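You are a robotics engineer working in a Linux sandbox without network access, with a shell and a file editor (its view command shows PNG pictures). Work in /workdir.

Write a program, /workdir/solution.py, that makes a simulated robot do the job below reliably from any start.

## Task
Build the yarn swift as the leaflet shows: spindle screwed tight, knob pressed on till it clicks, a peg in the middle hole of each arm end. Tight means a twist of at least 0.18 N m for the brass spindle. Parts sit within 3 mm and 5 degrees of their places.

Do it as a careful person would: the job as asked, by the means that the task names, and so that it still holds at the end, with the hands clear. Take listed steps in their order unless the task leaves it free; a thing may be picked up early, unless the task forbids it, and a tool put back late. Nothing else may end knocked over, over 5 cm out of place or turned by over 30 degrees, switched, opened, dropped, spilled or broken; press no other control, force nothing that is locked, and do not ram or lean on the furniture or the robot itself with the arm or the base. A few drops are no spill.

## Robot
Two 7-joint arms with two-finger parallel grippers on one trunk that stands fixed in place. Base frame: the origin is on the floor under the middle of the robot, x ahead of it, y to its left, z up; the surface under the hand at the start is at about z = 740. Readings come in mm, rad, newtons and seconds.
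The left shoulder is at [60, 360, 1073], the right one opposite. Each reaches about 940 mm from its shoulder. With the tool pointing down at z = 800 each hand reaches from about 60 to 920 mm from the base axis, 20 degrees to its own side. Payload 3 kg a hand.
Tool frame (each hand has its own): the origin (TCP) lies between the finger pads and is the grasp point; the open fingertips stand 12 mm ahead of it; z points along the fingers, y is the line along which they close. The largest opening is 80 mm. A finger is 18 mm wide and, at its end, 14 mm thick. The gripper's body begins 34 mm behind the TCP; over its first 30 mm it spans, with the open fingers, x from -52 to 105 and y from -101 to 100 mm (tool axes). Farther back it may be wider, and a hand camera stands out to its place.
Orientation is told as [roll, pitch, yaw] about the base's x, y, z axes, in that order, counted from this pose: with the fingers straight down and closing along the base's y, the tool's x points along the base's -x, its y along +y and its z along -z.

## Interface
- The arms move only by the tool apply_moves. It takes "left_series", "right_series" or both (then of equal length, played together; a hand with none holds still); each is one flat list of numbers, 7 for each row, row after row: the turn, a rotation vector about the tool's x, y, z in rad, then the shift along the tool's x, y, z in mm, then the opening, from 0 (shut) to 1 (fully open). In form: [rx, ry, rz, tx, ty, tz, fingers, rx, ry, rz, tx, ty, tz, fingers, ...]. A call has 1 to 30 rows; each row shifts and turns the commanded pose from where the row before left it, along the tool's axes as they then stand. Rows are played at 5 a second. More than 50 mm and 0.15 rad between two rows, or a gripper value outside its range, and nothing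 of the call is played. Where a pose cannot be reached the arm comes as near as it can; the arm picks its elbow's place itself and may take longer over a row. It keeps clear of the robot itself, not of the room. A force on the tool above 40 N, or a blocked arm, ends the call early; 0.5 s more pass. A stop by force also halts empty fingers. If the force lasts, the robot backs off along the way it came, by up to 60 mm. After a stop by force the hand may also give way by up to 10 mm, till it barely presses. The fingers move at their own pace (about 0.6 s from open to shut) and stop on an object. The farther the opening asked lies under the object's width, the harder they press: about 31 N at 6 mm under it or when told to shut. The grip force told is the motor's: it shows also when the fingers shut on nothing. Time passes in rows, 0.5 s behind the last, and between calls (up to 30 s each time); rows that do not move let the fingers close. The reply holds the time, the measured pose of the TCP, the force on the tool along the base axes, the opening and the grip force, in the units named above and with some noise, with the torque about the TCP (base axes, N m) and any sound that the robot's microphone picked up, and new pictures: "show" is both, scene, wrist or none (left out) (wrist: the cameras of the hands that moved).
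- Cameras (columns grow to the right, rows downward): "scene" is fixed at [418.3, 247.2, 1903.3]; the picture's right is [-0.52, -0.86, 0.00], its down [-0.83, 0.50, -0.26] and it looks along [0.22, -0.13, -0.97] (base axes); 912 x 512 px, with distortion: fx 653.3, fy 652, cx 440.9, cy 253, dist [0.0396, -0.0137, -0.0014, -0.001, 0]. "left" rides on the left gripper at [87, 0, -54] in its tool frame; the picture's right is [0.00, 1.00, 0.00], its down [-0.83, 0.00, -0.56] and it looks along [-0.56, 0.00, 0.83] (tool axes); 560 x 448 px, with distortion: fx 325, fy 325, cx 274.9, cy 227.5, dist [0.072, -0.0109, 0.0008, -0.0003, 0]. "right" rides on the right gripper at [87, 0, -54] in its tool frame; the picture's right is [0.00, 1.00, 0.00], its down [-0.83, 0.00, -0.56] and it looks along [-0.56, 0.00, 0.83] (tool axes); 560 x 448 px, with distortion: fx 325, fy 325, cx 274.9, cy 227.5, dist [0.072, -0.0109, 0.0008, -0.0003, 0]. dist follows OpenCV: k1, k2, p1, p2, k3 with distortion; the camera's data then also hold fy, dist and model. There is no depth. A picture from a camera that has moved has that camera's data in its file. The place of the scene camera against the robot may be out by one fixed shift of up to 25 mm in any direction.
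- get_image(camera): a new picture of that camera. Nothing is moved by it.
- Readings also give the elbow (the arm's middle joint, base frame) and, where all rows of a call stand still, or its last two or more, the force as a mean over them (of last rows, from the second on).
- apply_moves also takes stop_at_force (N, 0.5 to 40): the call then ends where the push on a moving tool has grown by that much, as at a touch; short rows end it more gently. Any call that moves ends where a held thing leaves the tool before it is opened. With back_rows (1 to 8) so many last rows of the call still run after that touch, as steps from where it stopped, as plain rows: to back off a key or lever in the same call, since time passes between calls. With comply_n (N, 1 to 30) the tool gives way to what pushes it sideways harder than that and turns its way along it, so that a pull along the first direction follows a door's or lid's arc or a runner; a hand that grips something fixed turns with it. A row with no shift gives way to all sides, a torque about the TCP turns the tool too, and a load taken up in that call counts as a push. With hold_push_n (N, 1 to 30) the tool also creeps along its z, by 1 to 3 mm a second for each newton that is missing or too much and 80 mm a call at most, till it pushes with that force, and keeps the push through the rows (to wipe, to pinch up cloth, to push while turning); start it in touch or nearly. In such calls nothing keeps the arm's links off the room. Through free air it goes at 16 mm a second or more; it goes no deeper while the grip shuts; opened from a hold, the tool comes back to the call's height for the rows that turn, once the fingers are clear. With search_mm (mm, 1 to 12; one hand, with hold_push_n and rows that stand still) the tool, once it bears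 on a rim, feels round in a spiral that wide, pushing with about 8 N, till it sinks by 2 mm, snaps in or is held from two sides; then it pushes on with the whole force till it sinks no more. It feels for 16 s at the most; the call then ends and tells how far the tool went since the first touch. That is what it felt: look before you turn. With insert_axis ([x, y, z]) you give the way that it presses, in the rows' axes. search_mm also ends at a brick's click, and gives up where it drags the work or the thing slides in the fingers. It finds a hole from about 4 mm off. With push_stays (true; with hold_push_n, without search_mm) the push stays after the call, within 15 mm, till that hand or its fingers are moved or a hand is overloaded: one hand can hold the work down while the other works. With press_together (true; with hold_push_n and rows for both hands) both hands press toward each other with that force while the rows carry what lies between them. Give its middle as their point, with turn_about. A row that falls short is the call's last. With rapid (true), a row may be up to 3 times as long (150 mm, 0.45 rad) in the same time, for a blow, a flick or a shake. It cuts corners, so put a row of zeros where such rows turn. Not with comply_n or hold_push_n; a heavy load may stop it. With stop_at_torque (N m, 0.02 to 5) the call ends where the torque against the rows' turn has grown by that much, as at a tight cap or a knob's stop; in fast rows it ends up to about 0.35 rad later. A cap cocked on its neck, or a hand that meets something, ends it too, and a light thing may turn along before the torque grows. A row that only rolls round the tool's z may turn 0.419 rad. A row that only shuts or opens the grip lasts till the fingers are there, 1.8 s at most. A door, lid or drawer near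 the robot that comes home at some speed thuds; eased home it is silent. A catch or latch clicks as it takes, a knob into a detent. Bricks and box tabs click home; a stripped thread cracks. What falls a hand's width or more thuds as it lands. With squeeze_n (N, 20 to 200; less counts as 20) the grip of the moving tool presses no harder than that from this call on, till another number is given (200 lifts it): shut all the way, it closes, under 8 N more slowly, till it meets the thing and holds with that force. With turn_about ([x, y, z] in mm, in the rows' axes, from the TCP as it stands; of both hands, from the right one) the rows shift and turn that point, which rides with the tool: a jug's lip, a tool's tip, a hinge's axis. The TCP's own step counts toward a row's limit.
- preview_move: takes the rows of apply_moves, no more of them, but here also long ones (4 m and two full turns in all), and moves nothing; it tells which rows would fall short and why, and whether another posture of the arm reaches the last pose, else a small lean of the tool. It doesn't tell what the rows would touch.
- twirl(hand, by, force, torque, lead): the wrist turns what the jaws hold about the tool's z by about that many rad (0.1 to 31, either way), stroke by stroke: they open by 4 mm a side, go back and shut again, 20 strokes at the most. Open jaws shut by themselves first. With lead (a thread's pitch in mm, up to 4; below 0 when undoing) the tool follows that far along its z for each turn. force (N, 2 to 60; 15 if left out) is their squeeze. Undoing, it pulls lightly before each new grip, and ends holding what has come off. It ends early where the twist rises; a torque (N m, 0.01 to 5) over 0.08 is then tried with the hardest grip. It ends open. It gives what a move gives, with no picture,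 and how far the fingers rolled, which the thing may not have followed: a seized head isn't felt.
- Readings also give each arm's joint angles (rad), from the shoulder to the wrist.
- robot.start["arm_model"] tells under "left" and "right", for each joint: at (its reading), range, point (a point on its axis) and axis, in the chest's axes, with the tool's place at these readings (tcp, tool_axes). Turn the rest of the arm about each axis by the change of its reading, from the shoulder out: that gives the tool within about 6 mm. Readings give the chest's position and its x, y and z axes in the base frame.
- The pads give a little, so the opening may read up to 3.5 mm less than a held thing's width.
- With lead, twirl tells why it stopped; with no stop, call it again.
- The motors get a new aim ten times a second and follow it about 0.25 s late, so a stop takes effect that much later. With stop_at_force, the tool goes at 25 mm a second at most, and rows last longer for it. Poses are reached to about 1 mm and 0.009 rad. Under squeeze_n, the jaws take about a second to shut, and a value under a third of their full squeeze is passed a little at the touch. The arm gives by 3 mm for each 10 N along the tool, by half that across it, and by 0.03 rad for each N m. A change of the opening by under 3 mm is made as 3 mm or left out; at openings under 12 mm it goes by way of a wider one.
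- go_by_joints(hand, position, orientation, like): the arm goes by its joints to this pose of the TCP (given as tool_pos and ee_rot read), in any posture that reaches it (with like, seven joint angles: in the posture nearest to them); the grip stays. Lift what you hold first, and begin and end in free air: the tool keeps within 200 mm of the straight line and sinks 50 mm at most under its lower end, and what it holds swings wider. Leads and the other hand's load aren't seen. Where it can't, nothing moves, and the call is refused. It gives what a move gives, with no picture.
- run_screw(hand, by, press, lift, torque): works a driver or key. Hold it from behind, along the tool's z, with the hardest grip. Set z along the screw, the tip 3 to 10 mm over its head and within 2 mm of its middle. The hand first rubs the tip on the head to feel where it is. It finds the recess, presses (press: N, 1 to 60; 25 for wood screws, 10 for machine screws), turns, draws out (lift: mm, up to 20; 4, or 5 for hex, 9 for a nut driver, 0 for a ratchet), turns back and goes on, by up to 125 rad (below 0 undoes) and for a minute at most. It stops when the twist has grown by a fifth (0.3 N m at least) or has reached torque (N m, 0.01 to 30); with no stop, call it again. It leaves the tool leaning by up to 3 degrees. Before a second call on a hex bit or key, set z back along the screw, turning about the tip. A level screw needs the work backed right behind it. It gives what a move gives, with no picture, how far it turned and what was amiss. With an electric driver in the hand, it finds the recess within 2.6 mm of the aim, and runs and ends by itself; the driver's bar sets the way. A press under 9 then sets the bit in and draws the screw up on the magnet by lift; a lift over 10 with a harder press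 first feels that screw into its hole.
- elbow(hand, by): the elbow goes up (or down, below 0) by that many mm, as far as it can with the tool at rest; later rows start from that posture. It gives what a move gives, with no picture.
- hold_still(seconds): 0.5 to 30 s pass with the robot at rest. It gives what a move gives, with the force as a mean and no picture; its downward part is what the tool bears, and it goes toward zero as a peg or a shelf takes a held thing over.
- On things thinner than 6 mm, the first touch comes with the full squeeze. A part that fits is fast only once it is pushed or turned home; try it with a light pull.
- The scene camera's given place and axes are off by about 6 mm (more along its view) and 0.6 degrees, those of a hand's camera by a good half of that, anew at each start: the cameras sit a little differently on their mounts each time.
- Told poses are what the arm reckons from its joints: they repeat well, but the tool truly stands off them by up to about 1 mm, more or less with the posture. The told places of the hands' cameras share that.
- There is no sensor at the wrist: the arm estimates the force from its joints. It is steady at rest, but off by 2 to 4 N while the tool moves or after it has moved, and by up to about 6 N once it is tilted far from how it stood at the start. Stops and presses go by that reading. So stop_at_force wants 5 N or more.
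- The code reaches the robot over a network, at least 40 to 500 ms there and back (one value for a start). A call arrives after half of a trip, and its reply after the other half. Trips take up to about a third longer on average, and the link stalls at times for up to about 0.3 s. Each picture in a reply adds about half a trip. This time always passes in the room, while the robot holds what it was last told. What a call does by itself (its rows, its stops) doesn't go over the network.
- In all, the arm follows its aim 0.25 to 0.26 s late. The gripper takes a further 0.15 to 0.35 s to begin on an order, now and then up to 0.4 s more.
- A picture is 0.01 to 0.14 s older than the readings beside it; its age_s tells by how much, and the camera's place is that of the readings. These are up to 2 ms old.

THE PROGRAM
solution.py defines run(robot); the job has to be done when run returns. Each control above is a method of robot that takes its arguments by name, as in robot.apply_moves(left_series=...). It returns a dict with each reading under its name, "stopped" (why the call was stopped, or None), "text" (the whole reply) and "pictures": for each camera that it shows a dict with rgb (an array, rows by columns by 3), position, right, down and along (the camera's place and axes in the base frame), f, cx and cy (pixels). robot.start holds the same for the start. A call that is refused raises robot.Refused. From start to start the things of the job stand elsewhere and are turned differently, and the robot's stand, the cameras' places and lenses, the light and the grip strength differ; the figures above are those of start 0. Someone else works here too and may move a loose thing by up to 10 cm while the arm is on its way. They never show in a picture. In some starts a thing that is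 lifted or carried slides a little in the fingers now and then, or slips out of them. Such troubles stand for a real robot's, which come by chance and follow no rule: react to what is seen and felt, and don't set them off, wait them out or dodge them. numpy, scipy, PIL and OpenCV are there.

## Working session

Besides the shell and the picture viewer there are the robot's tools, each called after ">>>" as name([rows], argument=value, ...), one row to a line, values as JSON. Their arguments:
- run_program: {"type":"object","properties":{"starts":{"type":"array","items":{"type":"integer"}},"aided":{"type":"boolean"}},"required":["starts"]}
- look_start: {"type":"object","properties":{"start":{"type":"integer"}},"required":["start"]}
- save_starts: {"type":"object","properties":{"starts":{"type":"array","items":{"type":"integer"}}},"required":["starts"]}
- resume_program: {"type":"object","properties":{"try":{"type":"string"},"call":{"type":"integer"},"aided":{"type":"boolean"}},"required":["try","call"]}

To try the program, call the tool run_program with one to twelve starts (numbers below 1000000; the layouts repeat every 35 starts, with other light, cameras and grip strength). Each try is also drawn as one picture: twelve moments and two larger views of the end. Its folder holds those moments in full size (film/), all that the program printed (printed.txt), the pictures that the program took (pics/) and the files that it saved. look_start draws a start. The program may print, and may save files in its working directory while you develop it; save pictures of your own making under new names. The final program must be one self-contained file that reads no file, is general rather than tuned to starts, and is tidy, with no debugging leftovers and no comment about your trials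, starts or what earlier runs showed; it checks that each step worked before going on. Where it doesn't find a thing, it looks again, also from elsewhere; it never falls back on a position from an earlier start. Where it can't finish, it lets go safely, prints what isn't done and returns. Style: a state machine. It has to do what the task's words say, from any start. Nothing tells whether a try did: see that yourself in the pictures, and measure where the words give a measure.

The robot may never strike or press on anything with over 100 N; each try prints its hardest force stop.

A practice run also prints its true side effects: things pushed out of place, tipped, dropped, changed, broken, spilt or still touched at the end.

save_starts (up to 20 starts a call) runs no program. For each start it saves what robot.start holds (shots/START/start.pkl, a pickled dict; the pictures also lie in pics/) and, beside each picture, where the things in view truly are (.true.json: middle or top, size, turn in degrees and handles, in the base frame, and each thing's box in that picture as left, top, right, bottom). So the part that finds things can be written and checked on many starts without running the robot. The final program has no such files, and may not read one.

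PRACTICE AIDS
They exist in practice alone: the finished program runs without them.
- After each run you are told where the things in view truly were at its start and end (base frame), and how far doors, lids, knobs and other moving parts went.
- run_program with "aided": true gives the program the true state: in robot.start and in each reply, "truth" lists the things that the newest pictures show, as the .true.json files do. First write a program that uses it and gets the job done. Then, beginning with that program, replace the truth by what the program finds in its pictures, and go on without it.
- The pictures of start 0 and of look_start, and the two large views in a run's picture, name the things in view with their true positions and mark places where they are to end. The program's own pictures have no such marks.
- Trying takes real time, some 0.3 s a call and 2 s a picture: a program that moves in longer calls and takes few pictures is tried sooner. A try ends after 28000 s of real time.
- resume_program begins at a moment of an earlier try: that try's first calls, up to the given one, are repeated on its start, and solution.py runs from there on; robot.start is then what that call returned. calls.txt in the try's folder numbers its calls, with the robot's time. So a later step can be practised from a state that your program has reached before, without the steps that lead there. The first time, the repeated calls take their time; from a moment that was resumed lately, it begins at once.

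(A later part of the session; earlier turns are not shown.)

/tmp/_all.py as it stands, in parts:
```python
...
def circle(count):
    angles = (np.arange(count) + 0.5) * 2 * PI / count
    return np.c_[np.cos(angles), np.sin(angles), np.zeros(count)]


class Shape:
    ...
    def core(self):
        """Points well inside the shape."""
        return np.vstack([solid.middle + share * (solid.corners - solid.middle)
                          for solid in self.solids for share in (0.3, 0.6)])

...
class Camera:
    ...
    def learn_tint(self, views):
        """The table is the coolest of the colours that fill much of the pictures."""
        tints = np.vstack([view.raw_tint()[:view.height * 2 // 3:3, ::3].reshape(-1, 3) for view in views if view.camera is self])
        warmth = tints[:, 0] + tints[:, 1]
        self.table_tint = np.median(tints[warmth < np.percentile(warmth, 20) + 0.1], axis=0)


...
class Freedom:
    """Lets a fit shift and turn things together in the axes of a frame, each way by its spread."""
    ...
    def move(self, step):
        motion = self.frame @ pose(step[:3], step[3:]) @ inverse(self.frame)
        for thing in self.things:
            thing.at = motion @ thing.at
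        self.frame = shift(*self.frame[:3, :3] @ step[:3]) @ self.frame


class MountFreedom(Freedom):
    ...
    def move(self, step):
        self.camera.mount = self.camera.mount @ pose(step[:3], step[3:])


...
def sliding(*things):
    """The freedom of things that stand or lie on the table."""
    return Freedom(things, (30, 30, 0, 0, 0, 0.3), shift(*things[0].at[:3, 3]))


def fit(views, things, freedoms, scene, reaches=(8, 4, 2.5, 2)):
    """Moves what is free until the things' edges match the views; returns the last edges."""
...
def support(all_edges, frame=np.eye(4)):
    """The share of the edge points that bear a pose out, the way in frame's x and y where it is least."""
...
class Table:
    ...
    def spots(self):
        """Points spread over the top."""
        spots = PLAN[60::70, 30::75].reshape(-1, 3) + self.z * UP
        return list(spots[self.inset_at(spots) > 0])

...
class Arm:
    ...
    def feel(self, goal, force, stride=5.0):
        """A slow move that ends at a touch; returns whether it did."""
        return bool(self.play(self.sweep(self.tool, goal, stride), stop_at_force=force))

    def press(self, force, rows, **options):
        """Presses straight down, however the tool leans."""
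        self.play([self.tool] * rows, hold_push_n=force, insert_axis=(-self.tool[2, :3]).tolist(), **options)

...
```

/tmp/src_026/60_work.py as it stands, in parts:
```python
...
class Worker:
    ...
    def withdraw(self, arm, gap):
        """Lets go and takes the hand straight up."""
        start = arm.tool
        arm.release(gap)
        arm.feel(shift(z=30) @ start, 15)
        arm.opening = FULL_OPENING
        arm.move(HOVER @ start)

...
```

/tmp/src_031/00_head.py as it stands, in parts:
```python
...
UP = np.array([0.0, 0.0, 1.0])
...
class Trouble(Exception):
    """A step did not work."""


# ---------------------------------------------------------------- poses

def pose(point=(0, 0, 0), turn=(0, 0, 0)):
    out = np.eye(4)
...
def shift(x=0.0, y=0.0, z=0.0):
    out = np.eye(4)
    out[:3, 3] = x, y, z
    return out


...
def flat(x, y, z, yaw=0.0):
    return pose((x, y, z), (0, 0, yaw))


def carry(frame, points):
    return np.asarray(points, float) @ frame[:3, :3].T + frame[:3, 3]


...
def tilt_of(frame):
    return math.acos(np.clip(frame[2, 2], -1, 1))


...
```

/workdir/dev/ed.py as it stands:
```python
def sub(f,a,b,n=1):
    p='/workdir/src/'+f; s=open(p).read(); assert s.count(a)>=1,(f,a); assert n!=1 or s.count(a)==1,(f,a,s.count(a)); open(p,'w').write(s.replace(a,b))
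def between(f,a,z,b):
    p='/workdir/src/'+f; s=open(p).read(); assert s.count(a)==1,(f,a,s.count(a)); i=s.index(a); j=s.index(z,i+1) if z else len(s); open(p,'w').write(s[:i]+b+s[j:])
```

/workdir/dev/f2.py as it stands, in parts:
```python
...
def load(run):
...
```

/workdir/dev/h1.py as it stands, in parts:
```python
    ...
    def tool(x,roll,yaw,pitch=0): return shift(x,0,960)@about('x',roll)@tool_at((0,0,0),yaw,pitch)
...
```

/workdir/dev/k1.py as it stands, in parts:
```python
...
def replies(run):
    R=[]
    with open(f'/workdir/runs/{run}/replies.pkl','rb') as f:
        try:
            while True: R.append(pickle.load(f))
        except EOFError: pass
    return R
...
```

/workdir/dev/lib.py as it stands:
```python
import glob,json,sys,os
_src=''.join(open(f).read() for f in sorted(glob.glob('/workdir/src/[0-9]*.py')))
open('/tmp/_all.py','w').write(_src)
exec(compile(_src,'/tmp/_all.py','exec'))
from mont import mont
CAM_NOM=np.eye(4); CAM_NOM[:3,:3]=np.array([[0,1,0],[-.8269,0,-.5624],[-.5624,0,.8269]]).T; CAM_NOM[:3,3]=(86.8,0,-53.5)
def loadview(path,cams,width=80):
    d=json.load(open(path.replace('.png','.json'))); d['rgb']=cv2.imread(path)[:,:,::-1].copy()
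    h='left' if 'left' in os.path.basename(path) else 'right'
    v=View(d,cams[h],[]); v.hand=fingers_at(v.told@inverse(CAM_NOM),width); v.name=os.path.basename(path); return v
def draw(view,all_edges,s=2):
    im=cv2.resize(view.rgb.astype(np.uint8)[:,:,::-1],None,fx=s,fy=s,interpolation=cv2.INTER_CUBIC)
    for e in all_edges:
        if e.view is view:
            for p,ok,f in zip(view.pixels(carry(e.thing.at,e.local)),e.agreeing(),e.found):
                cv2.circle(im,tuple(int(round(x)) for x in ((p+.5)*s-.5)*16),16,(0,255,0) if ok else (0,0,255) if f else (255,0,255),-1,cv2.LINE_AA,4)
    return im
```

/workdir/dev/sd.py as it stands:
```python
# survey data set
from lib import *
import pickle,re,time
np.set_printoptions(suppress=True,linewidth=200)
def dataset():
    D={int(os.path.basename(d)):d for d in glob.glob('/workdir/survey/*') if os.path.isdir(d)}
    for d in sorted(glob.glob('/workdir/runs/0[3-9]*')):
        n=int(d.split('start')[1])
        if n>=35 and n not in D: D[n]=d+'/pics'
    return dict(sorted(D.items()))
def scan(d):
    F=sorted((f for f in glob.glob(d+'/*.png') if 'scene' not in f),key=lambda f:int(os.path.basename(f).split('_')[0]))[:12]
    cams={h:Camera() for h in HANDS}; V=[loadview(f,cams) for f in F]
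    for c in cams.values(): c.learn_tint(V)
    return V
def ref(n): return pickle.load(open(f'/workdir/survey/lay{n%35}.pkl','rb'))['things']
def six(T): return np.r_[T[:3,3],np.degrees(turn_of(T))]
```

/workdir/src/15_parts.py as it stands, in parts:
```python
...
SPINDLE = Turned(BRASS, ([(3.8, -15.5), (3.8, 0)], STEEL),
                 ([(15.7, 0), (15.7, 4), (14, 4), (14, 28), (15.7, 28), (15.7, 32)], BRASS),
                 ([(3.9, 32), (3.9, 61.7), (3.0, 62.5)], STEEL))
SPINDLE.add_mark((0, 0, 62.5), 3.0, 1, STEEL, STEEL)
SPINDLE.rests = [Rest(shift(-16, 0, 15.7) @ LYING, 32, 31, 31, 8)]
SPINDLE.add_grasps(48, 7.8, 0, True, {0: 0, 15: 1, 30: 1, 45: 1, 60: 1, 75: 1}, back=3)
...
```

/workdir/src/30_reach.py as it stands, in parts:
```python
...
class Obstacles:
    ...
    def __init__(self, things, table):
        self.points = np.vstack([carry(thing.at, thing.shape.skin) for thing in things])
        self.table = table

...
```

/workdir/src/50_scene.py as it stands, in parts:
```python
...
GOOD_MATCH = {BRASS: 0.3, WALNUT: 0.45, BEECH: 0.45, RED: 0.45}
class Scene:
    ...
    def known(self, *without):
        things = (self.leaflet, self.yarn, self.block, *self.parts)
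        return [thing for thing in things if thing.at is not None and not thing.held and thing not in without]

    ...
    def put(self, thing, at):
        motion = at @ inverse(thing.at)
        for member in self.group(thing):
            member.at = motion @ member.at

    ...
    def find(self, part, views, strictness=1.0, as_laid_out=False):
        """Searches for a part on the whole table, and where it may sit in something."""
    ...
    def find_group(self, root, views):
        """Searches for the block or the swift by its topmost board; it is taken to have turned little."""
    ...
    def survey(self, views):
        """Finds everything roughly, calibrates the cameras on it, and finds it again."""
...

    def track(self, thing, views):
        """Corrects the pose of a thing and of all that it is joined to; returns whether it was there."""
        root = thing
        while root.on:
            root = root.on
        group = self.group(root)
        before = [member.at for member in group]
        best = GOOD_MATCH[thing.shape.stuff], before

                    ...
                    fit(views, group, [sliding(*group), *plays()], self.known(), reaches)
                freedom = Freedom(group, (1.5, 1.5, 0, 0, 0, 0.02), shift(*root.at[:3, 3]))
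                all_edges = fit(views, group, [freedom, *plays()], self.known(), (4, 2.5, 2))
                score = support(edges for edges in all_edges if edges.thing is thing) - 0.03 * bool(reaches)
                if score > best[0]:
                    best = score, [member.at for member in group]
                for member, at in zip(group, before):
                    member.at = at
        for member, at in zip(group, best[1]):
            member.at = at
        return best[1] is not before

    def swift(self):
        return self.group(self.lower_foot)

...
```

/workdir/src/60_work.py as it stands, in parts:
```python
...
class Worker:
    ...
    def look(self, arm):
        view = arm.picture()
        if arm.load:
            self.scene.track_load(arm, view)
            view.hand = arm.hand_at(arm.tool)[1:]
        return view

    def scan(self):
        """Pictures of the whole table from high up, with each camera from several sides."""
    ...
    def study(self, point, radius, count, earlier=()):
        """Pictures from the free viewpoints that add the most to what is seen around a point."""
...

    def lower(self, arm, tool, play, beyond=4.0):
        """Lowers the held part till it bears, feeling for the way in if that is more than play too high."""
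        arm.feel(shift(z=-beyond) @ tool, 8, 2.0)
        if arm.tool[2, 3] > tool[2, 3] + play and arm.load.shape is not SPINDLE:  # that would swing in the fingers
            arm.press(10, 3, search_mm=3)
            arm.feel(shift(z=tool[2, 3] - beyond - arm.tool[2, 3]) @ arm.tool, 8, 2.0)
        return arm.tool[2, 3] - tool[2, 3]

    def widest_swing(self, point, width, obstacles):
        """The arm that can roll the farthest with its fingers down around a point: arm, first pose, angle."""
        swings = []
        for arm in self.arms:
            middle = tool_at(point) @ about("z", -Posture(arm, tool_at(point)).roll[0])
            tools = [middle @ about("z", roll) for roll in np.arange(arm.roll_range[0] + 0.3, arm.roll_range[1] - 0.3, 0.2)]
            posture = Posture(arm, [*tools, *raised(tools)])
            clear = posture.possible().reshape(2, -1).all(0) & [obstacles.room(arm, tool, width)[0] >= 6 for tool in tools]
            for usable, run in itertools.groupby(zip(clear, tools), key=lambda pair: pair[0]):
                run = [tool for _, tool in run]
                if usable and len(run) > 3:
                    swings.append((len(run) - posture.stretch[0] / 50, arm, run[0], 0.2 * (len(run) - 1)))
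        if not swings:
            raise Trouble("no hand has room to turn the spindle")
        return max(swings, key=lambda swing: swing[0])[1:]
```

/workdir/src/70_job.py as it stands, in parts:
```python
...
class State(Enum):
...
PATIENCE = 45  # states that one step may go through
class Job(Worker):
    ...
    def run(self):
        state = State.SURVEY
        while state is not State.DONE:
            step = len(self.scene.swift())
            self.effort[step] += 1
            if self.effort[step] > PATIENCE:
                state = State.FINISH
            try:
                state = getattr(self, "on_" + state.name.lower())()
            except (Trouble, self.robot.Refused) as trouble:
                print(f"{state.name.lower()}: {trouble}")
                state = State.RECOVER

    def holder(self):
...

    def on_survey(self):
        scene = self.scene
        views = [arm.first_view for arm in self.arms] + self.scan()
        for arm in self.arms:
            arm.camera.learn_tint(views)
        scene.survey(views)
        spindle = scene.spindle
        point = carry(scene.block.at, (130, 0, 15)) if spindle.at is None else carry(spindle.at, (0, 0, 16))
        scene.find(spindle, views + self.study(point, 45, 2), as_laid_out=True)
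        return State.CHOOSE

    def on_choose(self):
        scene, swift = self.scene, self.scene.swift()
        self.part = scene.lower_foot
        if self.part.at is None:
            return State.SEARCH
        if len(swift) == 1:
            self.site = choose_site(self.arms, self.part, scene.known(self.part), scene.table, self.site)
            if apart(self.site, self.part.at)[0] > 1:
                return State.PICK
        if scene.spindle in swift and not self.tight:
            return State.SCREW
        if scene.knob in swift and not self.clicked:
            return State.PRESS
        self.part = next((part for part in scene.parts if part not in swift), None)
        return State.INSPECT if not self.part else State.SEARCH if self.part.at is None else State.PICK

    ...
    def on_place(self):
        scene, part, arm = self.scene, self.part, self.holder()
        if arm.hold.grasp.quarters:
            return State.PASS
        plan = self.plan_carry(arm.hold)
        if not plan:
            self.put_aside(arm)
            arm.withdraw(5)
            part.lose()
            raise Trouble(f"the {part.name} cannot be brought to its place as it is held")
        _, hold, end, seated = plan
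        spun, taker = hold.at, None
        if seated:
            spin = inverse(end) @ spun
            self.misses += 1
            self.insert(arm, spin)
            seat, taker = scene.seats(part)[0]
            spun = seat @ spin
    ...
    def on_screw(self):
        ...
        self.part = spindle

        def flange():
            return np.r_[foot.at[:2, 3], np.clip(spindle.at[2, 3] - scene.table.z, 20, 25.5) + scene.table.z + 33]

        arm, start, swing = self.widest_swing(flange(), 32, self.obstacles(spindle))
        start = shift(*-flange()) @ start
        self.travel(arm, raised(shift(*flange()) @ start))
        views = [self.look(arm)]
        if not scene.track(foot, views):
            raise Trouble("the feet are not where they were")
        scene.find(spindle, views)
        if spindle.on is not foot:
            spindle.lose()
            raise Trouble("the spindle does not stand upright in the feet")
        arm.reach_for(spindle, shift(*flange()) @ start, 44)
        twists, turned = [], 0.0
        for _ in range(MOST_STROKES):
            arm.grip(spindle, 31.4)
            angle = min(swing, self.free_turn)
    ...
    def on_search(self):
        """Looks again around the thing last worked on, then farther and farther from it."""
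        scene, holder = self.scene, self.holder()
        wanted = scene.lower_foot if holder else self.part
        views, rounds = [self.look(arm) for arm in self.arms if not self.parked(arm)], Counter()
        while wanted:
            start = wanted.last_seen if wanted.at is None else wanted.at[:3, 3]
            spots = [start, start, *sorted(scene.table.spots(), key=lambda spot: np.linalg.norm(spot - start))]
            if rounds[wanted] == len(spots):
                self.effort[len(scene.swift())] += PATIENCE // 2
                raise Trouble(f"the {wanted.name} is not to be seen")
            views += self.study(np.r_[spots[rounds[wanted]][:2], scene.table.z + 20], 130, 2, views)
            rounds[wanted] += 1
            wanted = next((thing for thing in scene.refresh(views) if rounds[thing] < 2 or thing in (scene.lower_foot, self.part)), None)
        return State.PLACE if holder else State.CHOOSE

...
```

View /tmp/a.png

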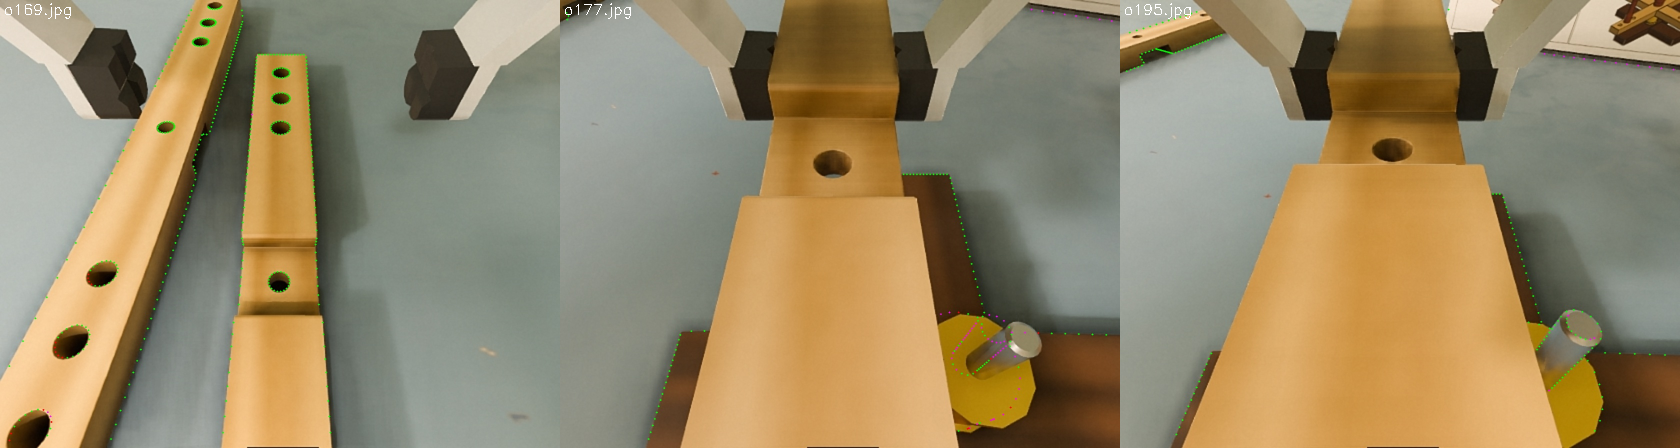

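```bash
cd /workdir/dev; python - <<'EOF'
from ed import *
sub('00_head.py','''    """A step did not work."""
''','''    """A step did not work."""


class Lost(Trouble):
    """A thing was looked for everywhere and not seen."""
''')
sub('15_parts.py','''SPINDLE.rests =''','''SPINDLE.play = (0.3, 0.3, 0.3, 0, 0, 0)
SPINDLE.rests =''')
sub('30_reach.py','np.vstack([carry(thing.at, thing.shape.skin) for thing in things])','np.vstack([np.zeros((0, 3))] + [carry(thing.at, thing.shape.skin) for thing in things])')
between('50_scene.py','    def track(self, thing, views):','        for member, at in zip(group, best[1]):','''    def track(self, thing, views, turns=()):
        """Corrects the pose of a thing and of all that it is joined to; returns whether it was there."""
        root = thing
        while root.on:
            root = root.on
        group = self.group(root)
        before = [member.at for member in group]
        best = GOOD_MATCH[thing.shape.stuff], before

        def plays(ways):
            return [Freedom(self.group(member), np.multiply(member.shape.play, ways), member.at) for member in group[1:]]

        if isinstance(root.shape, Turned) and tilt_of(root.at) > 1:
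            turns = (0.2, -0.2)
        for turn, widely in ((0, False), *((turn, True) for turn in (0, *turns))):
            if best[0] < 0.7:
                middle = carry(root.at, root.shape.core.mean(0))
                self.put(root, flat(*middle, turn) @ shift(*-middle) @ root.at)
                if widely:
                    fit(views, group, [sliding(*group), *plays((0, 0, 0, 0, 0, 1))], self.known(), (12, 6, 3))
                freedom = Freedom(group, (1.5, 1.5, 0, 0, 0, 0.02), shift(*root.at[:3, 3]))
                all_edges = fit(views, group, [freedom, *plays(1)], self.known(), (4, 2.5, 2))
                score = support(edges for edges in all_edges if edges.thing is thing) - 0.03 * widely
                if score > best[0]:
                    best = score, [member.at for member in group]
                for member, at in zip(group, before):
                    member.at = at
''')
between('60_work.py','    def lower(self, arm, tool','    def widest_swing','''    def lower(self, arm, tool, play, beyond=4.0):
        """Lowers the held part till it bears, feeling for the way in if that is more than play too high.

        The spindle would swing in the fingers if it were dragged, so it taps around instead.
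        """
        tapping = arm.load.shape is SPINDLE
        arm.feel(shift(z=-beyond) @ tool, 8, 2.0)
        for aside in (np.zeros(3), *1.4 * circle(5)) if tapping else (np.zeros(3),):
            if arm.tool[2, 3] > tool[2, 3] + play:
                if tapping:
                    arm.move(shift(*aside + (arm.tool[2, 3] - tool[2, 3] + 2) * UP) @ tool)
                else:
                    arm.press(10, 3, search_mm=3)
                arm.feel(shift(z=tool[2, 3] - beyond - arm.tool[2, 3]) @ arm.tool, 9, 2.0)
        return arm.tool[2, 3] - tool[2, 3]

''')
sub('70_job.py','''                print(f"{state.name.lower()}: {trouble}")
''','''                print(f"{state.name.lower()}: {trouble}")
                self.effort[step] += PATIENCE // 2 * isinstance(trouble, Lost)
''')
between('70_job.py','    def on_survey(self):','    def on_choose','''    def on_survey(self):
        scene, spindle = self.scene, self.scene.spindle
        views = [arm.first_view for arm in self.arms] + self.scan()
        for arm in self.arms:
            arm.camera.learn_tint(views)
        scene.survey(views)
        if any(thing.at is None for thing in (scene.block, *scene.bars)):
            for spot in scene.table.spots():
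                views += self.study(spot, 130, 1, views)
            scene.survey(views)
        if scene.block.at is None:
            raise Lost("the peg block is not to be seen")
        point = carry(scene.block.at, (130, 0, 15)) if spindle.at is None else carry(spindle.at, (0, 0, 16))
        scene.find(spindle, views + self.study(point, 45, 2), as_laid_out=True)
        return State.CHOOSE

''')
sub('70_job.py','''        views = [self.look(arm)]
        if not (scene.track(foot, views) or scene.find_group(scene.lower_foot, views)):
            raise Trouble("the feet have moved")
''','''        if not scene.track(foot, [self.look(arm)], turns=(-0.15, -0.3, -0.45)):
            raise Trouble("the feet have moved")
''')
sub('70_job.py','''                arm.withdraw(5)
        return State.SEARCH
''','''                arm.withdraw(5)
        return State.SEARCH if self.part else State.SURVEY
''')
sub('70_job.py','''                self.effort[len(scene.swift())] += PATIENCE // 2
                raise Trouble(f"the {wanted.name} is not to be seen")''','''                raise Lost(f"the {wanted.name} is not to be seen")''')
EOF
./ctx 037_start159 "missed" 1 12 22 140; ./ctx 037_start141 "not where" 1 6 22 140 | grep -v "^#"
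```

```text
#67 mv2 l t149 [585.8 24.6 824.2] F [ 2. -0.7 -0.7] w 79.8 q [ 0.68 0.58 -0.11]
 track upper foot True 0.96/130 sup 0.97 vague 0.11 d [-1.01 0.36 0. ] [ 0. 0. -0.29]
 track lower foot True 0.92/112 sup 0.89 vague 0.12 d [0.02 0.01 0. ] [0. 0. 0.01]
== on_choose upper foot
== on_pick spindle
 plan spindle r(0,16|w32 l30 g10 c2) ~ r(0,16|w32 l15 g10 c2)
#69 mv14 l t154 [447.8 431.1 954.5] F [ 0.7 -1. -0.5] w 79.8 q [ 0.28 -0.31 -0.48]
#70 mv11 r t156 [ 692. -395.8 840.4] F [-0.5 -0.5 0.5] w 80.0 q [-0.23 0.82 0.13]
 track spindle True 0.71/130 sup 0.68 vague 0.08 d [-0.05 -0.03 0. ] [0.15 0.27 0. ]
#72 mv4 r t158 [ 692. -395.9 840.6] F [-0.4 -0.4 0.5] w 52.0 q [-0.23 0.82 0.13]
#73 mv14 r {sf10} t162 [ 692.2 -395.3 772.1] F [0.5 1.3 0.3] w 51.9 q [-0.22 0.95 0.12]
#74 mv1 r t163 [ 691.7 -395.9 771.7] F [ 0.5 1.4 -1. ] w 0.0 q [-0.22 0.95 0.13]
!! the fingers missed the spindle
== on_recover spindle
#75 mv1 r t164 [ 691.8 -395.9 771.7] F [ 0.5 1.4 -1.2] w 10.0 q [-0.22 0.95 0.13]
#76 mv7 r {sf15} t166 [ 692.7 -396.5 801.2] F [-1.1 0. -2.2] w 10.0 q [-0.23 0.89 0.13]
#77 mv3 r t168 [ 691.4 -396.2 841.9] F [-0.8 -0.4 -2.2] w 79.8 q [-0.23 0.82 0.13]
== on_search spindle
#79 mv18 r t173 [ 661.9 -426.9 957.5] F [-0.2 0.6 -2.1] w 79.8 q [-0.32 0.37 0.29]
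#81 mv23 r t178 [ 674. -419.1 1017.2] F [-1.2 -1.1 -4.4] w 79.8 q [-0.32 0.32 0.1 ]
 track block True 0.92/436 sup 0.86 vague 0.07 d [-0.05 0.5 0. ] [0. 0. 0.05]
 track peg True 0.90/150 sup 0.87 vague 0.36 d [-0.03 0.01 -0.04] [-0.01 0.08 0.01]
 track peg True 0.93/234 sup 0.9 vague 0.14 d [-0.02 0.01 0.02] [-0. 0.03 0. ]
 track peg True 0.89/132 sup 0.88 vague 0.21 d [ 0.04 0.04 -0.02] [ 0.04 -0.02 0.01]
 track peg True 0.80/287 sup 0.75 vague 0.08 d [-0.01 0.05 -0.05] [0.03 0.01 0. ]
 track spindle False 0.03/391 sup 0.02 vague 0.07 d [0. 0. 0.] [-0. -0. 0.]
 track knob True 0.89/85 sup 0.87 vague 0.3 d [-0.13 0.81 0. ] [ 0. 0. -0.01]
 pin 0.71
 pin 0.01
 find spindle [ 651. -478. 755. -58. 76. 58.] None 0.75/356
== on_choose spindle
== on_pick spindle
 plan spindle r(0,16|w28 l0 g10 c0) ~ r(0,16|w28 l0 g10 c0)
#83 mv28 r t187 [ 656.1 -462.2 825.1] F [ 0.3 -0.7 -0.6] w 79.8 q [-0.46 0.56 0.29]
 track spindle True 0.69/116 sup 0.7 vague 0.1 d [0.12 0.42 0. ] [ 0.34 -0. -0. ]
 load lower arm 0.9 d(tool) [ 0.43 0.78 -0.21] [-0.02 0.17 -0.15]
== on_place lower arm
 plan lower arm l(30,14|w32 l0 g10 c0) > l(30,14|w32 l0 g10 c0)
 load lower arm 0.9 d(tool) [-0.49 0.18 -0.19] [-0.01 0.04 -0.08]
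 track spindle False 0.23/57 sup 0.22 vague 0.15 d [0. 0. 0.] [-0. 0. 0.]
!! the spindle is not where it was
== on_recover lower arm
== on_search lower arm
 load lower arm 0.86 d(tool) [ 0.53 -0.07 0.02] [-0.01 0.02 -0.03]
 load lower arm 0.87 d(tool) [ 0.04 -0.57 0.44] [-0.01 -0.2 0.04]
 load lower arm 0.79 d(tool) [-1.47 -0.07 -0.47] [0.02 0.02 0.07]
 track upper foot True 0.69/155 sup 0.69 vague 0.09 d [-0.21 -0.16 0. ] [ 0. 0. -0.07]
 track spindle True 0.71/199 sup 0.68 vague 0.1 d [-0.14 0.97 -0.04] [-1.34 -1.65 -0. ]
 track upper arm True 0.96/147 sup 0.95 vague 0.31 d [0.19 0.4 0. ] [0. 0. 0.02]
== on_place lower arm
 plan lower arm l(30,14|w32 l0 g10 c0) > l(30,14|w32 l0 g10 c0)
 load lower arm 0.88 d(tool) [1.27 0.66 0.24] [-0.01 0.05 0.05]
 track spindle True 0.76/58 sup 0.74 vague 0.08 d [-0.58 -0.22 0.01] [-0.35 -0.7 0.04]
 load lower arm 0.88 d(tool) [0.03 0.22 0.02] [-0.01 0.01 -0.03]
```

```bash
cd /workdir; sed -i 's/>1500/>1900/' dev/harness.py; ./mk harness; python -m pyflakes solution.py 2>/dev/null | head; cp -r src /tmp/src_038
```

```text
(no output)
```

>>> run_program(starts=[162,164,168,170,172,143,144,145,147,148,149,150])

```text
start 162: the program ran to its end; ended at 568 s after 315 calls; force stops 0; side effects: none; picture: runs/038_start162/film.png
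truly, at the start (base frame, mm): 
truly, at the end (base frame, mm): lower foot middle [637.0, 3.0, 750.0], turned -155.0 degrees; upper foot middle [637.0, 3.0, 750.0], turned -65.0 degrees; swift arm middle [637.0, 2.0, 801.0], turned -155.0 degrees; swift arm middle [637.0, 2.0, 801.0], turned -66.0 degrees; yarn peg middle [737.0, 48.0, 844.0], turned -66.0 degrees; yarn peg middle [683.0, -98.0, 844.0], turned -80.0 degrees; yarn peg middle [592.0, 102.0, 844.0], turned -126.0 degrees; yarn peg middle [537.0, -44.0, 844.0], turned -65.0 degrees; brass spindle middle [637.0, 3.0, 783.0], turned 71.0 degrees; top knob middle [637.0, 3.0, 828.0], turned -131.0 degrees; peg block middle [668.0, -215.0, 752.0], turned -95.0 degrees
The yarn swift is built.

start 164: the program ran to its end; ended at 269 s after 173 calls; force stops 0; side effects: none; picture: runs/038_start164/film.png
truly, at the start (base frame, mm): 
truly, at the end (base frame, mm): 
place: the spindle did not go in
search: the right hand did not get through: out of reach
search: the right hand did not get through: out of reach
search: the right hand did not get through: out of reach
search: the right hand did not get through: out of reach
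search: the right hand did not get through: out of reach
search: the right hand did not get through: out of reach
search: the right hand did not get through: out of reach
search: the right hand did not get through: out of reach
search: the right hand did not get through: out of reach
search: the right hand did not get through: out of reach
search: the right hand did not get through: out of reach
search: the right hand did not get through: out of reach
search: the right hand did not get through: out of reach
search: the right hand did not get through: out of reach
search: the right hand did not get through: out of reach
search: the right hand did not get through: out of reach
search: the right hand did not get through: out of reach
search: the right hand did not get through: out of reach
search: the right hand did not get through: out of reach
search: the right hand did not get through: out of reach
search: the right hand did not get through: out of reach
Not done: spindle not fitted; lower arm not fitted; upper arm not fitted; knob not fitted; peg not fitted; peg not fitted; peg not fitted; peg not fitted; spindle not tight; knob not clicked; last check not passed

start 168: the program ran to its end; ended at 734 s after 328 calls; force stops 0; side effects: none; picture: runs/038_start168/film.png
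truly, at the start (base frame, mm): 
truly, at the end (base frame, mm): lower foot middle [620.0, -30.0, 750.0], turned 35.0 degrees; upper foot middle [620.0, -30.0, 750.0], turned -55.0 degrees; swift arm middle [621.0, -30.0, 801.0], turned 35.0 degrees; swift arm middle [621.0, -30.0, 801.0], turned -55.0 degrees; yarn peg middle [711.0, 34.0, 844.0], turned -41.0 degrees; yarn peg middle [684.0, -120.0, 844.0], turned -85.0 degrees; yarn peg middle [558.0, 60.0, 844.0], turned -41.0 degrees; yarn peg middle [531.0, -93.0, 844.0], turned -55.0 degrees; brass spindle middle [620.0, -30.0, 783.0], turned -85.0 degrees; top knob middle [620.0, -30.0, 828.0], turned 120.0 degrees; peg block middle [720.0, -322.0, 752.0], turned -91.0 degrees
pick: the lower arm slipped out of the fingers
The yarn swift is built.

start 170: the program ran to its end; ended at 652 s after 354 calls; force stops 0; side effects: none; picture: runs/038_start170/film.png
truly, at the start (base frame, mm): 
truly, at the end (base frame, mm): lower foot middle [575.0, 29.0, 750.0], turned 21.0 degrees; upper foot middle [574.0, 30.0, 750.0], turned -69.0 degrees; swift arm middle [575.0, 29.0, 801.0], turned 21.0 degrees; swift arm middle [575.0, 29.0, 801.0], turned -68.0 degrees; yarn peg middle [678.0, 69.0, 844.0], turned -39.0 degrees; yarn peg middle [616.0, -73.0, 844.0], turned -83.0 degrees; yarn peg middle [534.0, 132.0, 844.0], turned -24.0 degrees; yarn peg middle [473.0, -11.0, 844.0], turned -54.0 degrees; brass spindle middle [575.0, 29.0, 783.0], turned 70.0 degrees; top knob middle [575.0, 29.0, 828.0], turned 56.0 degrees
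place: the spindle did not go in
pick: the upper arm slipped out of the fingers
The yarn swift is built.

start 172: the program ran to its end; ended at 650 s after 334 calls; force stops 0; side effects: none; picture: runs/038_start172/film.png
truly, at the start (base frame, mm): 
truly, at the end (base frame, mm): lower foot middle [531.0, 74.0, 750.0], turned 15.0 degrees; swift arm middle [532.0, 74.0, 801.0], turned 15.0 degrees; swift arm middle [532.0, 74.0, 801.0], turned -75.0 degrees; yarn peg middle [638.0, 103.0, 844.0], turned -31.0 degrees; yarn peg middle [561.0, -32.0, 844.0], turned -87.0 degrees; yarn peg middle [503.0, 180.0, 844.0], turned -120.0 degrees; yarn peg middle [426.0, 46.0, 844.0], turned -74.0 degrees; brass spindle middle [531.0, 74.0, 783.0], turned -127.0 degrees; peg block middle [743.0, -167.0, 752.0], turned -109.0 degrees
place: the lower foot slipped out of the fingers
The yarn swift is built.

start 143: the program ran to its end; ended at 583 s after 320 calls; force stops 0; side effects: none; picture: runs/038_start143/film.png
truly, at the start (base frame, mm): 
truly, at the end (base frame, mm): lower foot middle [620.0, 47.0, 750.0], turned -134.0 degrees; upper foot middle [620.0, 47.0, 750.0], turned -44.0 degrees; swift arm middle [620.0, 47.0, 801.0], turned 49.0 degrees; swift arm middle [620.0, 47.0, 801.0], turned -41.0 degrees; yarn peg middle [703.0, -25.0, 844.0], turned -86.0 degrees; yarn peg middle [692.0, 130.0, 844.0], turned -86.0 degrees; yarn peg middle [548.0, -36.0, 844.0], turned -101.0 degrees; yarn peg middle [537.0, 119.0, 844.0], turned -71.0 degrees; brass spindle middle [620.0, 47.0, 783.0], turned -111.0 degrees; top knob middle [620.0, 47.0, 828.0], turned 135.0 degrees; peg block middle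 [598.0, -207.0, 752.0], turned -110.0 degrees
The yarn swift is built.

start 144: the program ran to its end; ended at 669 s after 300 calls; force stops 0; side effects: none; picture: runs/038_start144/film.png
truly, at the start (base frame, mm): 
truly, at the end (base frame, mm): lower foot middle [591.0, 13.0, 750.0], turned 11.0 degrees; upper foot middle [591.0, 13.0, 750.0], turned -79.0 degrees; swift arm middle [591.0, 13.0, 801.0], turned -169.0 degrees; swift arm middle [591.0, 13.0, 801.0], turned -79.0 degrees; yarn peg middle [699.0, 35.0, 844.0], turned -110.0 degrees; yarn peg middle [612.0, -95.0, 844.0], turned -92.0 degrees; yarn peg middle [569.0, 121.0, 844.0], turned -124.0 degrees; yarn peg middle [483.0, -8.0, 844.0], turned -79.0 degrees; brass spindle middle [591.0, 13.0, 783.0], turned -66.0 degrees; top knob middle [591.0, 13.0, 828.0], turned -84.0 degrees; peg block middle [616.0, -281.0, 752.0], turned -118.0 degrees
pick: the spindle is not where it was
The yarn swift is built.

start 145: the program ran to its end; ended at 539 s after 311 calls; force stops 0; side effects: none; picture: runs/038_start145/film.png
truly, at the start (base frame, mm): 
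truly, at the end (base frame, mm): lower foot middle [530.0, 92.0, 750.0], turned -172.0 degrees; upper foot middle [529.0, 93.0, 750.0], turned -82.0 degrees; swift arm middle [530.0, 93.0, 801.0], turned 8.0 degrees; swift arm middle [530.0, 93.0, 801.0], turned -82.0 degrees; yarn peg middle [638.0, 108.0, 844.0], turned -82.0 degrees; yarn peg middle [545.0, -16.0, 844.0], turned -66.0 degrees; yarn peg middle [514.0, 202.0, 844.0], turned -113.0 degrees; top knob middle [530.0, 92.0, 828.0], turned 178.0 degrees
screw: the feet have moved
The yarn swift is built.

start 147: the program ran to its end; ended at 741 s after 382 calls; force stops 0; side effects: none; picture: runs/038_start147/film.png
truly, at the start (base frame, mm): 
truly, at the end (base frame, mm): lower foot middle [593.0, 59.0, 750.0], turned 21.0 degrees; upper foot middle [592.0, 59.0, 750.0], turned -69.0 degrees; swift arm middle [593.0, 59.0, 801.0], turned 22.0 degrees; swift arm middle [593.0, 59.0, 801.0], turned -67.0 degrees; yarn peg middle [695.0, 101.0, 844.0], turned -71.0 degrees; yarn peg middle [635.0, -42.0, 844.0], turned -82.0 degrees; yarn peg middle [551.0, 161.0, 844.0], turned -52.0 degrees; yarn peg middle [491.0, 17.0, 844.0], turned -61.0 degrees; brass spindle middle [593.0, 59.0, 783.0], turned 89.0 degrees; top knob middle [593.0, 59.0, 828.0], turned 46.0 degrees; peg block middle [610.0, -144.0, 752.0], turned -93.0 degrees
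place: the spindle did not go in
place: the spindle did not go in
The yarn swift is built.

start 148: the program ran to its end; ended at 676 s after 297 calls; force stops 0; side effects: none; picture: runs/038_start148/film.png
truly, at the start (base frame, mm): 
truly, at the end (base frame, mm): lower foot middle [640.0, 57.0, 750.0], turned -130.0 degrees; upper foot middle [639.0, 57.0, 750.0], turned -40.0 degrees; swift arm middle [640.0, 58.0, 801.0], turned -131.0 degrees; swift arm middle [640.0, 57.0, 801.0], turned -41.0 degrees; yarn peg middle [717.0, -182.0, 798.0], turned -120.0 degrees; yarn peg middle [712.0, -261.0, 798.0], turned -120.0 degrees; yarn peg middle [777.0, -218.0, 798.0], turned -120.0 degrees; yarn peg middle [772.0, -296.0, 798.0], turned -120.0 degrees; brass spindle middle [640.0, 57.0, 783.0], turned 82.0 degrees; top knob middle [920.0, -451.0, 754.0], turned 87.0 degrees; peg block middle [764.0, -250.0, 752.0], turned -120.0 degrees
place: the lower foot slipped out of the fingers
pick: the lower arm is not where it was
pick: the lower arm slipped out of the fingers
pick: the upper arm is not where it was
drag: no hand gets at the knob
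drag: no hand gets at the knob
drag: no hand gets at the knob
drag: no hand gets at the knob
drag: no hand gets at the knob
drag: no hand gets at the knob
drag: no hand gets at the knob
drag: no hand gets at the knob
drag: no hand gets at the knob
Not done: knob not fitted; peg not fitted; peg not fitted; peg not fitted; peg not fitted; knob not clicked; last check not passed

start 149: the program ran to its end; ended at 577 s after 298 calls; force stops 0; side effects: none; picture: runs/038_start149/film.png
truly, at the start (base frame, mm): 
truly, at the end (base frame, mm): lower foot middle [588.0, 61.0, 750.0], turned 21.0 degrees; upper foot middle [588.0, 61.0, 750.0], turned -69.0 degrees; swift arm middle [588.0, 60.0, 801.0], turned 20.0 degrees; swift arm middle [588.0, 61.0, 801.0], turned -70.0 degrees; yarn peg middle [691.0, 99.0, 844.0], turned -68.0 degrees; yarn peg middle [626.0, -42.0, 844.0], turned -69.0 degrees; yarn peg middle [550.0, 164.0, 844.0], turned -37.0 degrees; yarn peg middle [485.0, 22.0, 844.0], turned -40.0 degrees; brass spindle middle [588.0, 61.0, 783.0], turned -92.0 degrees; top knob middle [588.0, 61.0, 828.0], turned 161.0 degrees; peg block middle [609.0, -212.0, 752.0], turned -69.0 degrees
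The yarn swift is built.

start 150: the program ran to its end; ended at 693 s after 320 calls; force stops 0; side effects: none; picture: runs/038_start150/film.png
truly, at the start (base frame, mm): 
truly, at the end (base frame, mm): lower foot middle [594.0, 122.0, 750.0], turned -169.0 degrees; upper foot middle [594.0, 122.0, 750.0], turned -79.0 degrees; swift arm middle [594.0, 122.0, 801.0], turned 11.0 degrees; swift arm middle [594.0, 122.0, 801.0], turned -80.0 degrees; yarn peg middle [703.0, 143.0, 844.0], turned -68.0 degrees; yarn peg middle [613.0, 14.0, 844.0], turned -94.0 degrees; yarn peg middle [575.0, 230.0, 844.0], turned -65.0 degrees; yarn peg middle [486.0, 102.0, 844.0], turned -95.0 degrees; brass spindle middle [594.0, 122.0, 783.0], turned 82.0 degrees; top knob middle [594.0, 122.0, 828.0], turned 138.0 degrees; peg block middle [680.0, -110.0, 752.0], turned -117.0 degrees
pick: the lower arm slipped out of the fingers
The yarn swift is built.
```

```bash
cd /workdir/dev; ./ctx 038_start164 "did not go in" 1 32 14 200
```

```text
#73 mv14 r {sf10} t151 [ 844. -190.1 758.3] F [-0.5 -1.1 0.5] w 28.1 q [ 0.29 1.16 -0.13]
#74 mv1 r t152 [ 843.9 -190. 758.2] F [ 0.7 0.5 -0.1] w 7.2 q [ 0.29 1.16 -0.13]
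#75 mv6 r {sf25} t154 [ 843.9 -189.8 782.5] F [-1. -0.1 -2.7] w 7.2 q [ 0.29 1.11 -0.14]
#76 mv2 r t155 [ 843.5 -190.7 818.8] F [-0.2 0.1 -1.1] w 7.2 q [ 0.29 1.03 -0.14]
 load spindle 0.61 d(tool) [-0.06 0.01 -0.2 ] [-0. 0.04 -0. ]
== on_place spindle
 plan spindle r(3,49|w8 l15 g10 c1) > r(3,49|w8 l75 g10 c3)
#78 mv30 r t163 [567.2 90.3 897.1] F [-1.2 -0.8 -3.7] w 7.2 q [ 1.44 0.88 -0.6 ]
#79 mv7 r t165 [525.5 132.1 836.3] F [-3. 1.7 -1.7] w 7.2 q [ 1.48 1.15 -0.57]
 load spindle 0.51 d(tool) [ 0.04 -0.87 0.01] [ 0. 0.01 -0.01]
 track upper foot True 0.60/73 sup 0.47 vague 0.17 d [ 0.6 -0.24 0. ] [ 0. 0. -0.05]
#81 mv3 r t167 [574.6 135.3 835.8] F [-1.4 0.7 -0.7] w 7.2 q [ 1.38 1.24 -0.58]
#82 mv2 r {sf12} t168 [574.8 136.7 827.8] F [-1.3 0.8 0.3] w 7.2 q [ 1.37 1.26 -0.57]
 load spindle 0.5 d(tool) [-0.03 -0.09 -0.01] [ 0. -0.01 0. ]
#84 mv2 r t169 [573.8 136.6 827.8] F [-3.5 1.7 -1.6] w 7.2 q [ 1.38 1.25 -0.57]
#85 mv2 r t170 [574.5 135.6 827.4] F [-2.1 0.9 -1.2] w 7.2 q [ 1.38 1.25 -0.57]
#86 mv2 r t172 [574.5 135.6 827.3] F [-2.1 0.7 -1.3] w 7.2 q [ 1.38 1.25 -0.57]
#87 mv9 r {sf8} t173 [574.4 135.7 824.6] F [-2.7 0.9 0.6] w 7.2 q [ 1.37 1.26 -0.56] stopped in row 5: FORCE
#88 mv2 r t174 [573.9 136.3 826.1] F [-1.8 0.2 -1.3] w 7.2 q [ 1.38 1.26 -0.57]
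#89 mv9 r {sf9} t176 [574.1 136.7 824.5] F [-3.1 0. 0.6] w 7.2 q [ 1.37 1.27 -0.57] stopped in row 5: FORCE
#90 mv2 r t177 [575.5 136.1 826.2] F [-3. 0.9 -0.8] w 7.2 q [ 1.37 1.26 -0.56]
#91 mv9 r {sf9} t178 [575.7 137. 824.4] F [-2.1 -0.4 0.7] w 7.2 q [ 1.37 1.27 -0.56] stopped in row 5: FORCE
#92 mv2 r t179 [574.3 137.1 826.3] F [-1.9 1.2 -2.1] w 7.2 q [ 1.37 1.26 -0.56]
#93 mv9 r {sf9} t181 [573.3 137.6 824.6] F [-2.1 1.8 -0.5] w 7.2 q [ 1.37 1.27 -0.56] stopped in row 5: FORCE
#94 mv2 r t182 [573.5 135.2 826.1] F [-0.9 0.4 -2.8] w 7.2 q [ 1.37 1.25 -0.56]
#95 mv9 r {sf9} t184 [573.1 136.2 824.8] F [-1.1 -0.2 -0.5] w 7.2 q [ 1.37 1.26 -0.56] stopped in row 4: FORCE
#96 mv2 r t185 [573.6 134.9 826.4] F [-1.9 -0.1 -1.2] w 7.2 q [ 1.37 1.25 -0.56]
#97 mv9 r {sf9} t186 [574.1 134.7 824.8] F [-1.8 -0.5 1.2] w 7.2 q [ 1.37 1.26 -0.56] stopped in row 5: FORCE
#98 mv2 r t187 [574.9 135.4 825.7] F [-3.7 0.8 -1.2] w 7.2 q [ 1.37 1.26 -0.56]
#99 mv9 r {sf9} t189 [574.9 135.3 824.7] F [-3.8 0.8 -0.8] w 7.2 q [ 1.37 1.26 -0.56] stopped in row 5: FORCE
 LOWER spindle in 13 [-1.3 -0.1 11.2]
#100 mv3 r {sf15} t190 [574.8 134.8 834.3] F [-0.9 -0.3 -3. ] w 7.2 q [ 1.38 1.24 -0.56]
!! the spindle did not go in
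== on_recover spindle
#101 mv7 r {sf20} t192 [574.9 134.8 863.7] F [-2.7 1.4 -0.8] w 7.2 q [ 1.39 1.17 -0.57]
== on_search spindle
 load spindle 0.47 d(tool) [ 0.06 0.05 -0.02] [-0. -0.02 0. ]
#103 mv23 r t194 [577.1 126.1 872.4] F [-0.9 1. -1.9] w 7.2 q [ 1.36 1.09 -0.55] right : row 3 (row 3: the arm would meet the other arm; short by 6.0 mm and 0.122 rad)
!! the right hand did not get through: out of reach
== on_recover spindle
#104 mv7 r {sf20} t195 [577.1 126. 872.3] F [-1.1 0.8 -2.1] w 7.2 q [ 1.36 1.09 -0.55] right : row 1 (row 1: the arm would meet the other arm; short by 4.0 mm and 0.0 rad)
== on_search spindle
 load spindle 0.58 d(tool) [-0.01 0.15 -0. ] [ 0. -0. 0.]
#106 mv21 r t197 [577.1 126. 872.4] F [-0.9 0.9 -2.1] w 7.2 q [ 1.36 1.09 -0.55] right : row 1 (row 1: the arm would meet the other arm; short by 9.0 mm and 0.122 rad)
!! the right hand did not get through: out of reach
== on_recover spindle
#107 mv7 r {sf20} t198 [577.1 126.1 872.4] F [-0.9 0.7 -2. ] w 7.2 q [ 1.36 1.09 -0.55] right : row 1 (row 1: the arm would meet the other arm; short by 4.0 mm and 0.0 rad)
```

```bash
cd /workdir/dev; grep "knob" ../runs/038_start148/log.txt | head -8 | cut -c1-130; python - <<'EOF'
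from sd import *
for n in range(35):
    R=dict(ref(n)); k=R['knob'][:3,3]; s=carry(R['spindle'],(0,0,16))
    print(n,k[:2].round(),int(np.hypot(k[0]-60,k[1]+360)),s[:2].round(),int(np.hypot(s[0]-60,s[1]+360)),end=' | ')
EOF
python - <<'EOF'
import pickle
d=pickle.load(open('/workdir/runs/038_start148/scene.pkl','rb')); print(d['table'][0],d['table'][2:],[(n,a[:3,3].round().tolist()) for n,a in d['things']])
EOF
```

```text
   find knob [ 920. -451.  739.    0.    0.   -2.] None 0.95/101
== on_pick knob
== on_drag knob
!! no hand gets at the knob
== on_recover knob
== on_search knob
   track knob True 0.93/64 sup 0.92 vague 0.27 d [0.35 1.45 0.  ] [0. 0. 0.]
== on_choose knob
0 [ 663. -404.] 604 [1142. -201.] 1093 | 1 [ 772. -523.] 730 [ 804. -431.] 747 | 2 [ 806. -447.] 750 [ 934. -250.] 880 | 3 [ 936. -276.] 880 [ 827. -163.] 791 | 4 [ 783. -419.] 725 [ 798. -258.] 744 | 5 [ 744. -377.] 684 [829. -69.] 822 | 6 [ 919. -361.] 858 [ 906. -246.] 853 | 7 [ 755. -373.] 695 [ 810. -222.] 762 | 8 [ 920. -453.] 864 [ 894. -313.] 834 | 9 [ 807. -373.] 747 [ 826. -165.] 791 | 10 [ 757. -312.] 698 [ 876. -214.] 828 | 11 [ 847. -388.] 787 [ 917. -159.] 880 | 12 [ 565. -309.] 507 [822.  -9.] 838 | 13 [ 577. -308.] 520 [ 766. -167.] 732 | 14 [ 827. -269.] 771 [ 807. -198.] 764 | 15 [ 699. -426.] 641 [ 843. -298.] 785 | 16 [ 909. -260.] 855 [ 781. -196.] 739 | 17 [ 812. -370.] 751 [ 713. -232.] 665 | 18 [ 606. -520.] 569 [ 822. -343.] 762 | 19 [ 880. -337.] 820 [ 686. -391.] 626 | 20 [ 671. -510.] 629 [ 871. -147.] 838 | 21 [ 744. -563.] 713 [ 898. -349.] 837 | 22 [ 714. -330.] 655 [ 816. -178.] 777 | 23 [ 706. -363.] 646 [ 818. -142.] 788 | 24 [ 667. -314.] 609 [ 870. -173.] 831 | 25 [ 766. -436.] 710 [ 893. -321.] 833 | 26 [ 717. -243.] 667 [ 828. -155.] 795 | 27 [ 714. -389.] 654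 [ 852. -267.] 797 | 28 [ 840. -535.] 799 [ 940. -381.] 880 | 29 [ 850. -365.] 789 [ 728. -195.] 687 | 30 [ 751. -528.] 711 [ 873. -327.] 814 | 31 [ 659. -273.] 605 [ 841. -167.] 804 | 32 [ 711. -334.] 651 [ 869. -207.] 823 | 33 [ 887. -301.] 829 [ 832. -221.] 784 | 34 [ 829. -282.] 772 [ 830. -158.] 795 | 738.9358837621351 (np.float64(642.0), np.float64(-648.0)) [('leaflet', [925.0, 1.0, 739.0]), ('yarn', [966.0, -492.0, 739.0]), ('block', [764.0, -250.0, 739.0]), ('lower foot', [700.0, 12.0, 739.0]), ('upper foot', [712.0, 253.0, 739.0]), ('spindle', [909.0, -305.0, 755.0]), ('lower arm', [549.0, -100.0, 739.0]), ('upper arm', [685.0, 390.0, 739.0]), ('knob', [920.0, -451.0, 739.0]), ('peg', [717.0, -182.0, 763.0]), ('peg', [712.0, -260.0, 763.0]), ('peg', [777.0, -217.0, 763.0]), ('peg', [772.0, -295.0, 763.0])]
```

```bash
cd /workdir/runs; ls 038_start164/film 038_start148/film | tr '\n' ' '; python - <<'EOF'
import cv2,glob,numpy as np
a=sorted(glob.glob('038_start164/film/*'))[-3]; 
I=[cv2.imread(a),cv2.imread('038_start148/pics/000_scene.png')]
I=[cv2.resize(i,None,fx=480/i.shape[0],fy=480/i.shape[0]) for i in I]; cv2.imwrite('/tmp/a.png',np.hstack(I)); print(a)
import pickle
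R=[]
with open('038_start164/replies.pkl','rb') as f:
    try:
        while 1: R.append(pickle.load(f))
    except EOFError: pass
for n in (76,79,87,103): print(n,R[n]['right_elbow'],R[n]['right_joint angles'],R[n]['right_ee_rot'],R[n]['left_elbow'],R[n]['left_tool_pos'])
EOF
grep -c "would meet" 03[1-8]_*/log.txt | grep -v ":0"
```

```text
038_start148/film: 00_0s.png 01_26s.png 02_68s.png 03_97s.png 04_131s.png 05_167s.png 06_215s.png 07_269s.png 08_336s.png 09_444s.png 10_552s.png 11_676s.png  038_start164/film: 00_0s.png 01_18s.png 02_32s.png 03_70s.png 04_87s.png 05_104s.png 06_118s.png 07_142s.png 08_173s.png 09_205s.png 10_229s.png 11_269s.png 038_start164/film/09_205s.png
76 [363.0, -279.9, 1165.9] [0.293, 1.028, -0.136, 1.197, 0.339, 0.702, -0.621] [0.002, -0.263, 0.622] [52.0, 380.0, 1399.1] [449.9, 431.5, 955.4]
79 [132.0, -47.9, 1139.0] [1.484, 1.15, -0.571, 1.316, -0.705, 1.375, -0.906] [0.03, 1.316, 2.382] [52.0, 380.0, 1399.1] [449.8, 431.4, 955.5]
87 [167.0, -53.0, 1104.0] [1.372, 1.258, -0.565, 1.126, -0.703, 1.37, -0.969] [0.026, 1.307, 2.382] [52.0, 380.0, 1399.1] [449.9, 431.4, 955.5]
103 [167.9, -63.1, 1156.2] [1.358, 1.091, -0.548, 1.241, -0.654, 1.339, -0.876] [-0.311, 1.157, 1.967] [52.0, 380.0, 1399.1] [450.0, 431.4, 955.4]
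038_start164/log.txt:43
```

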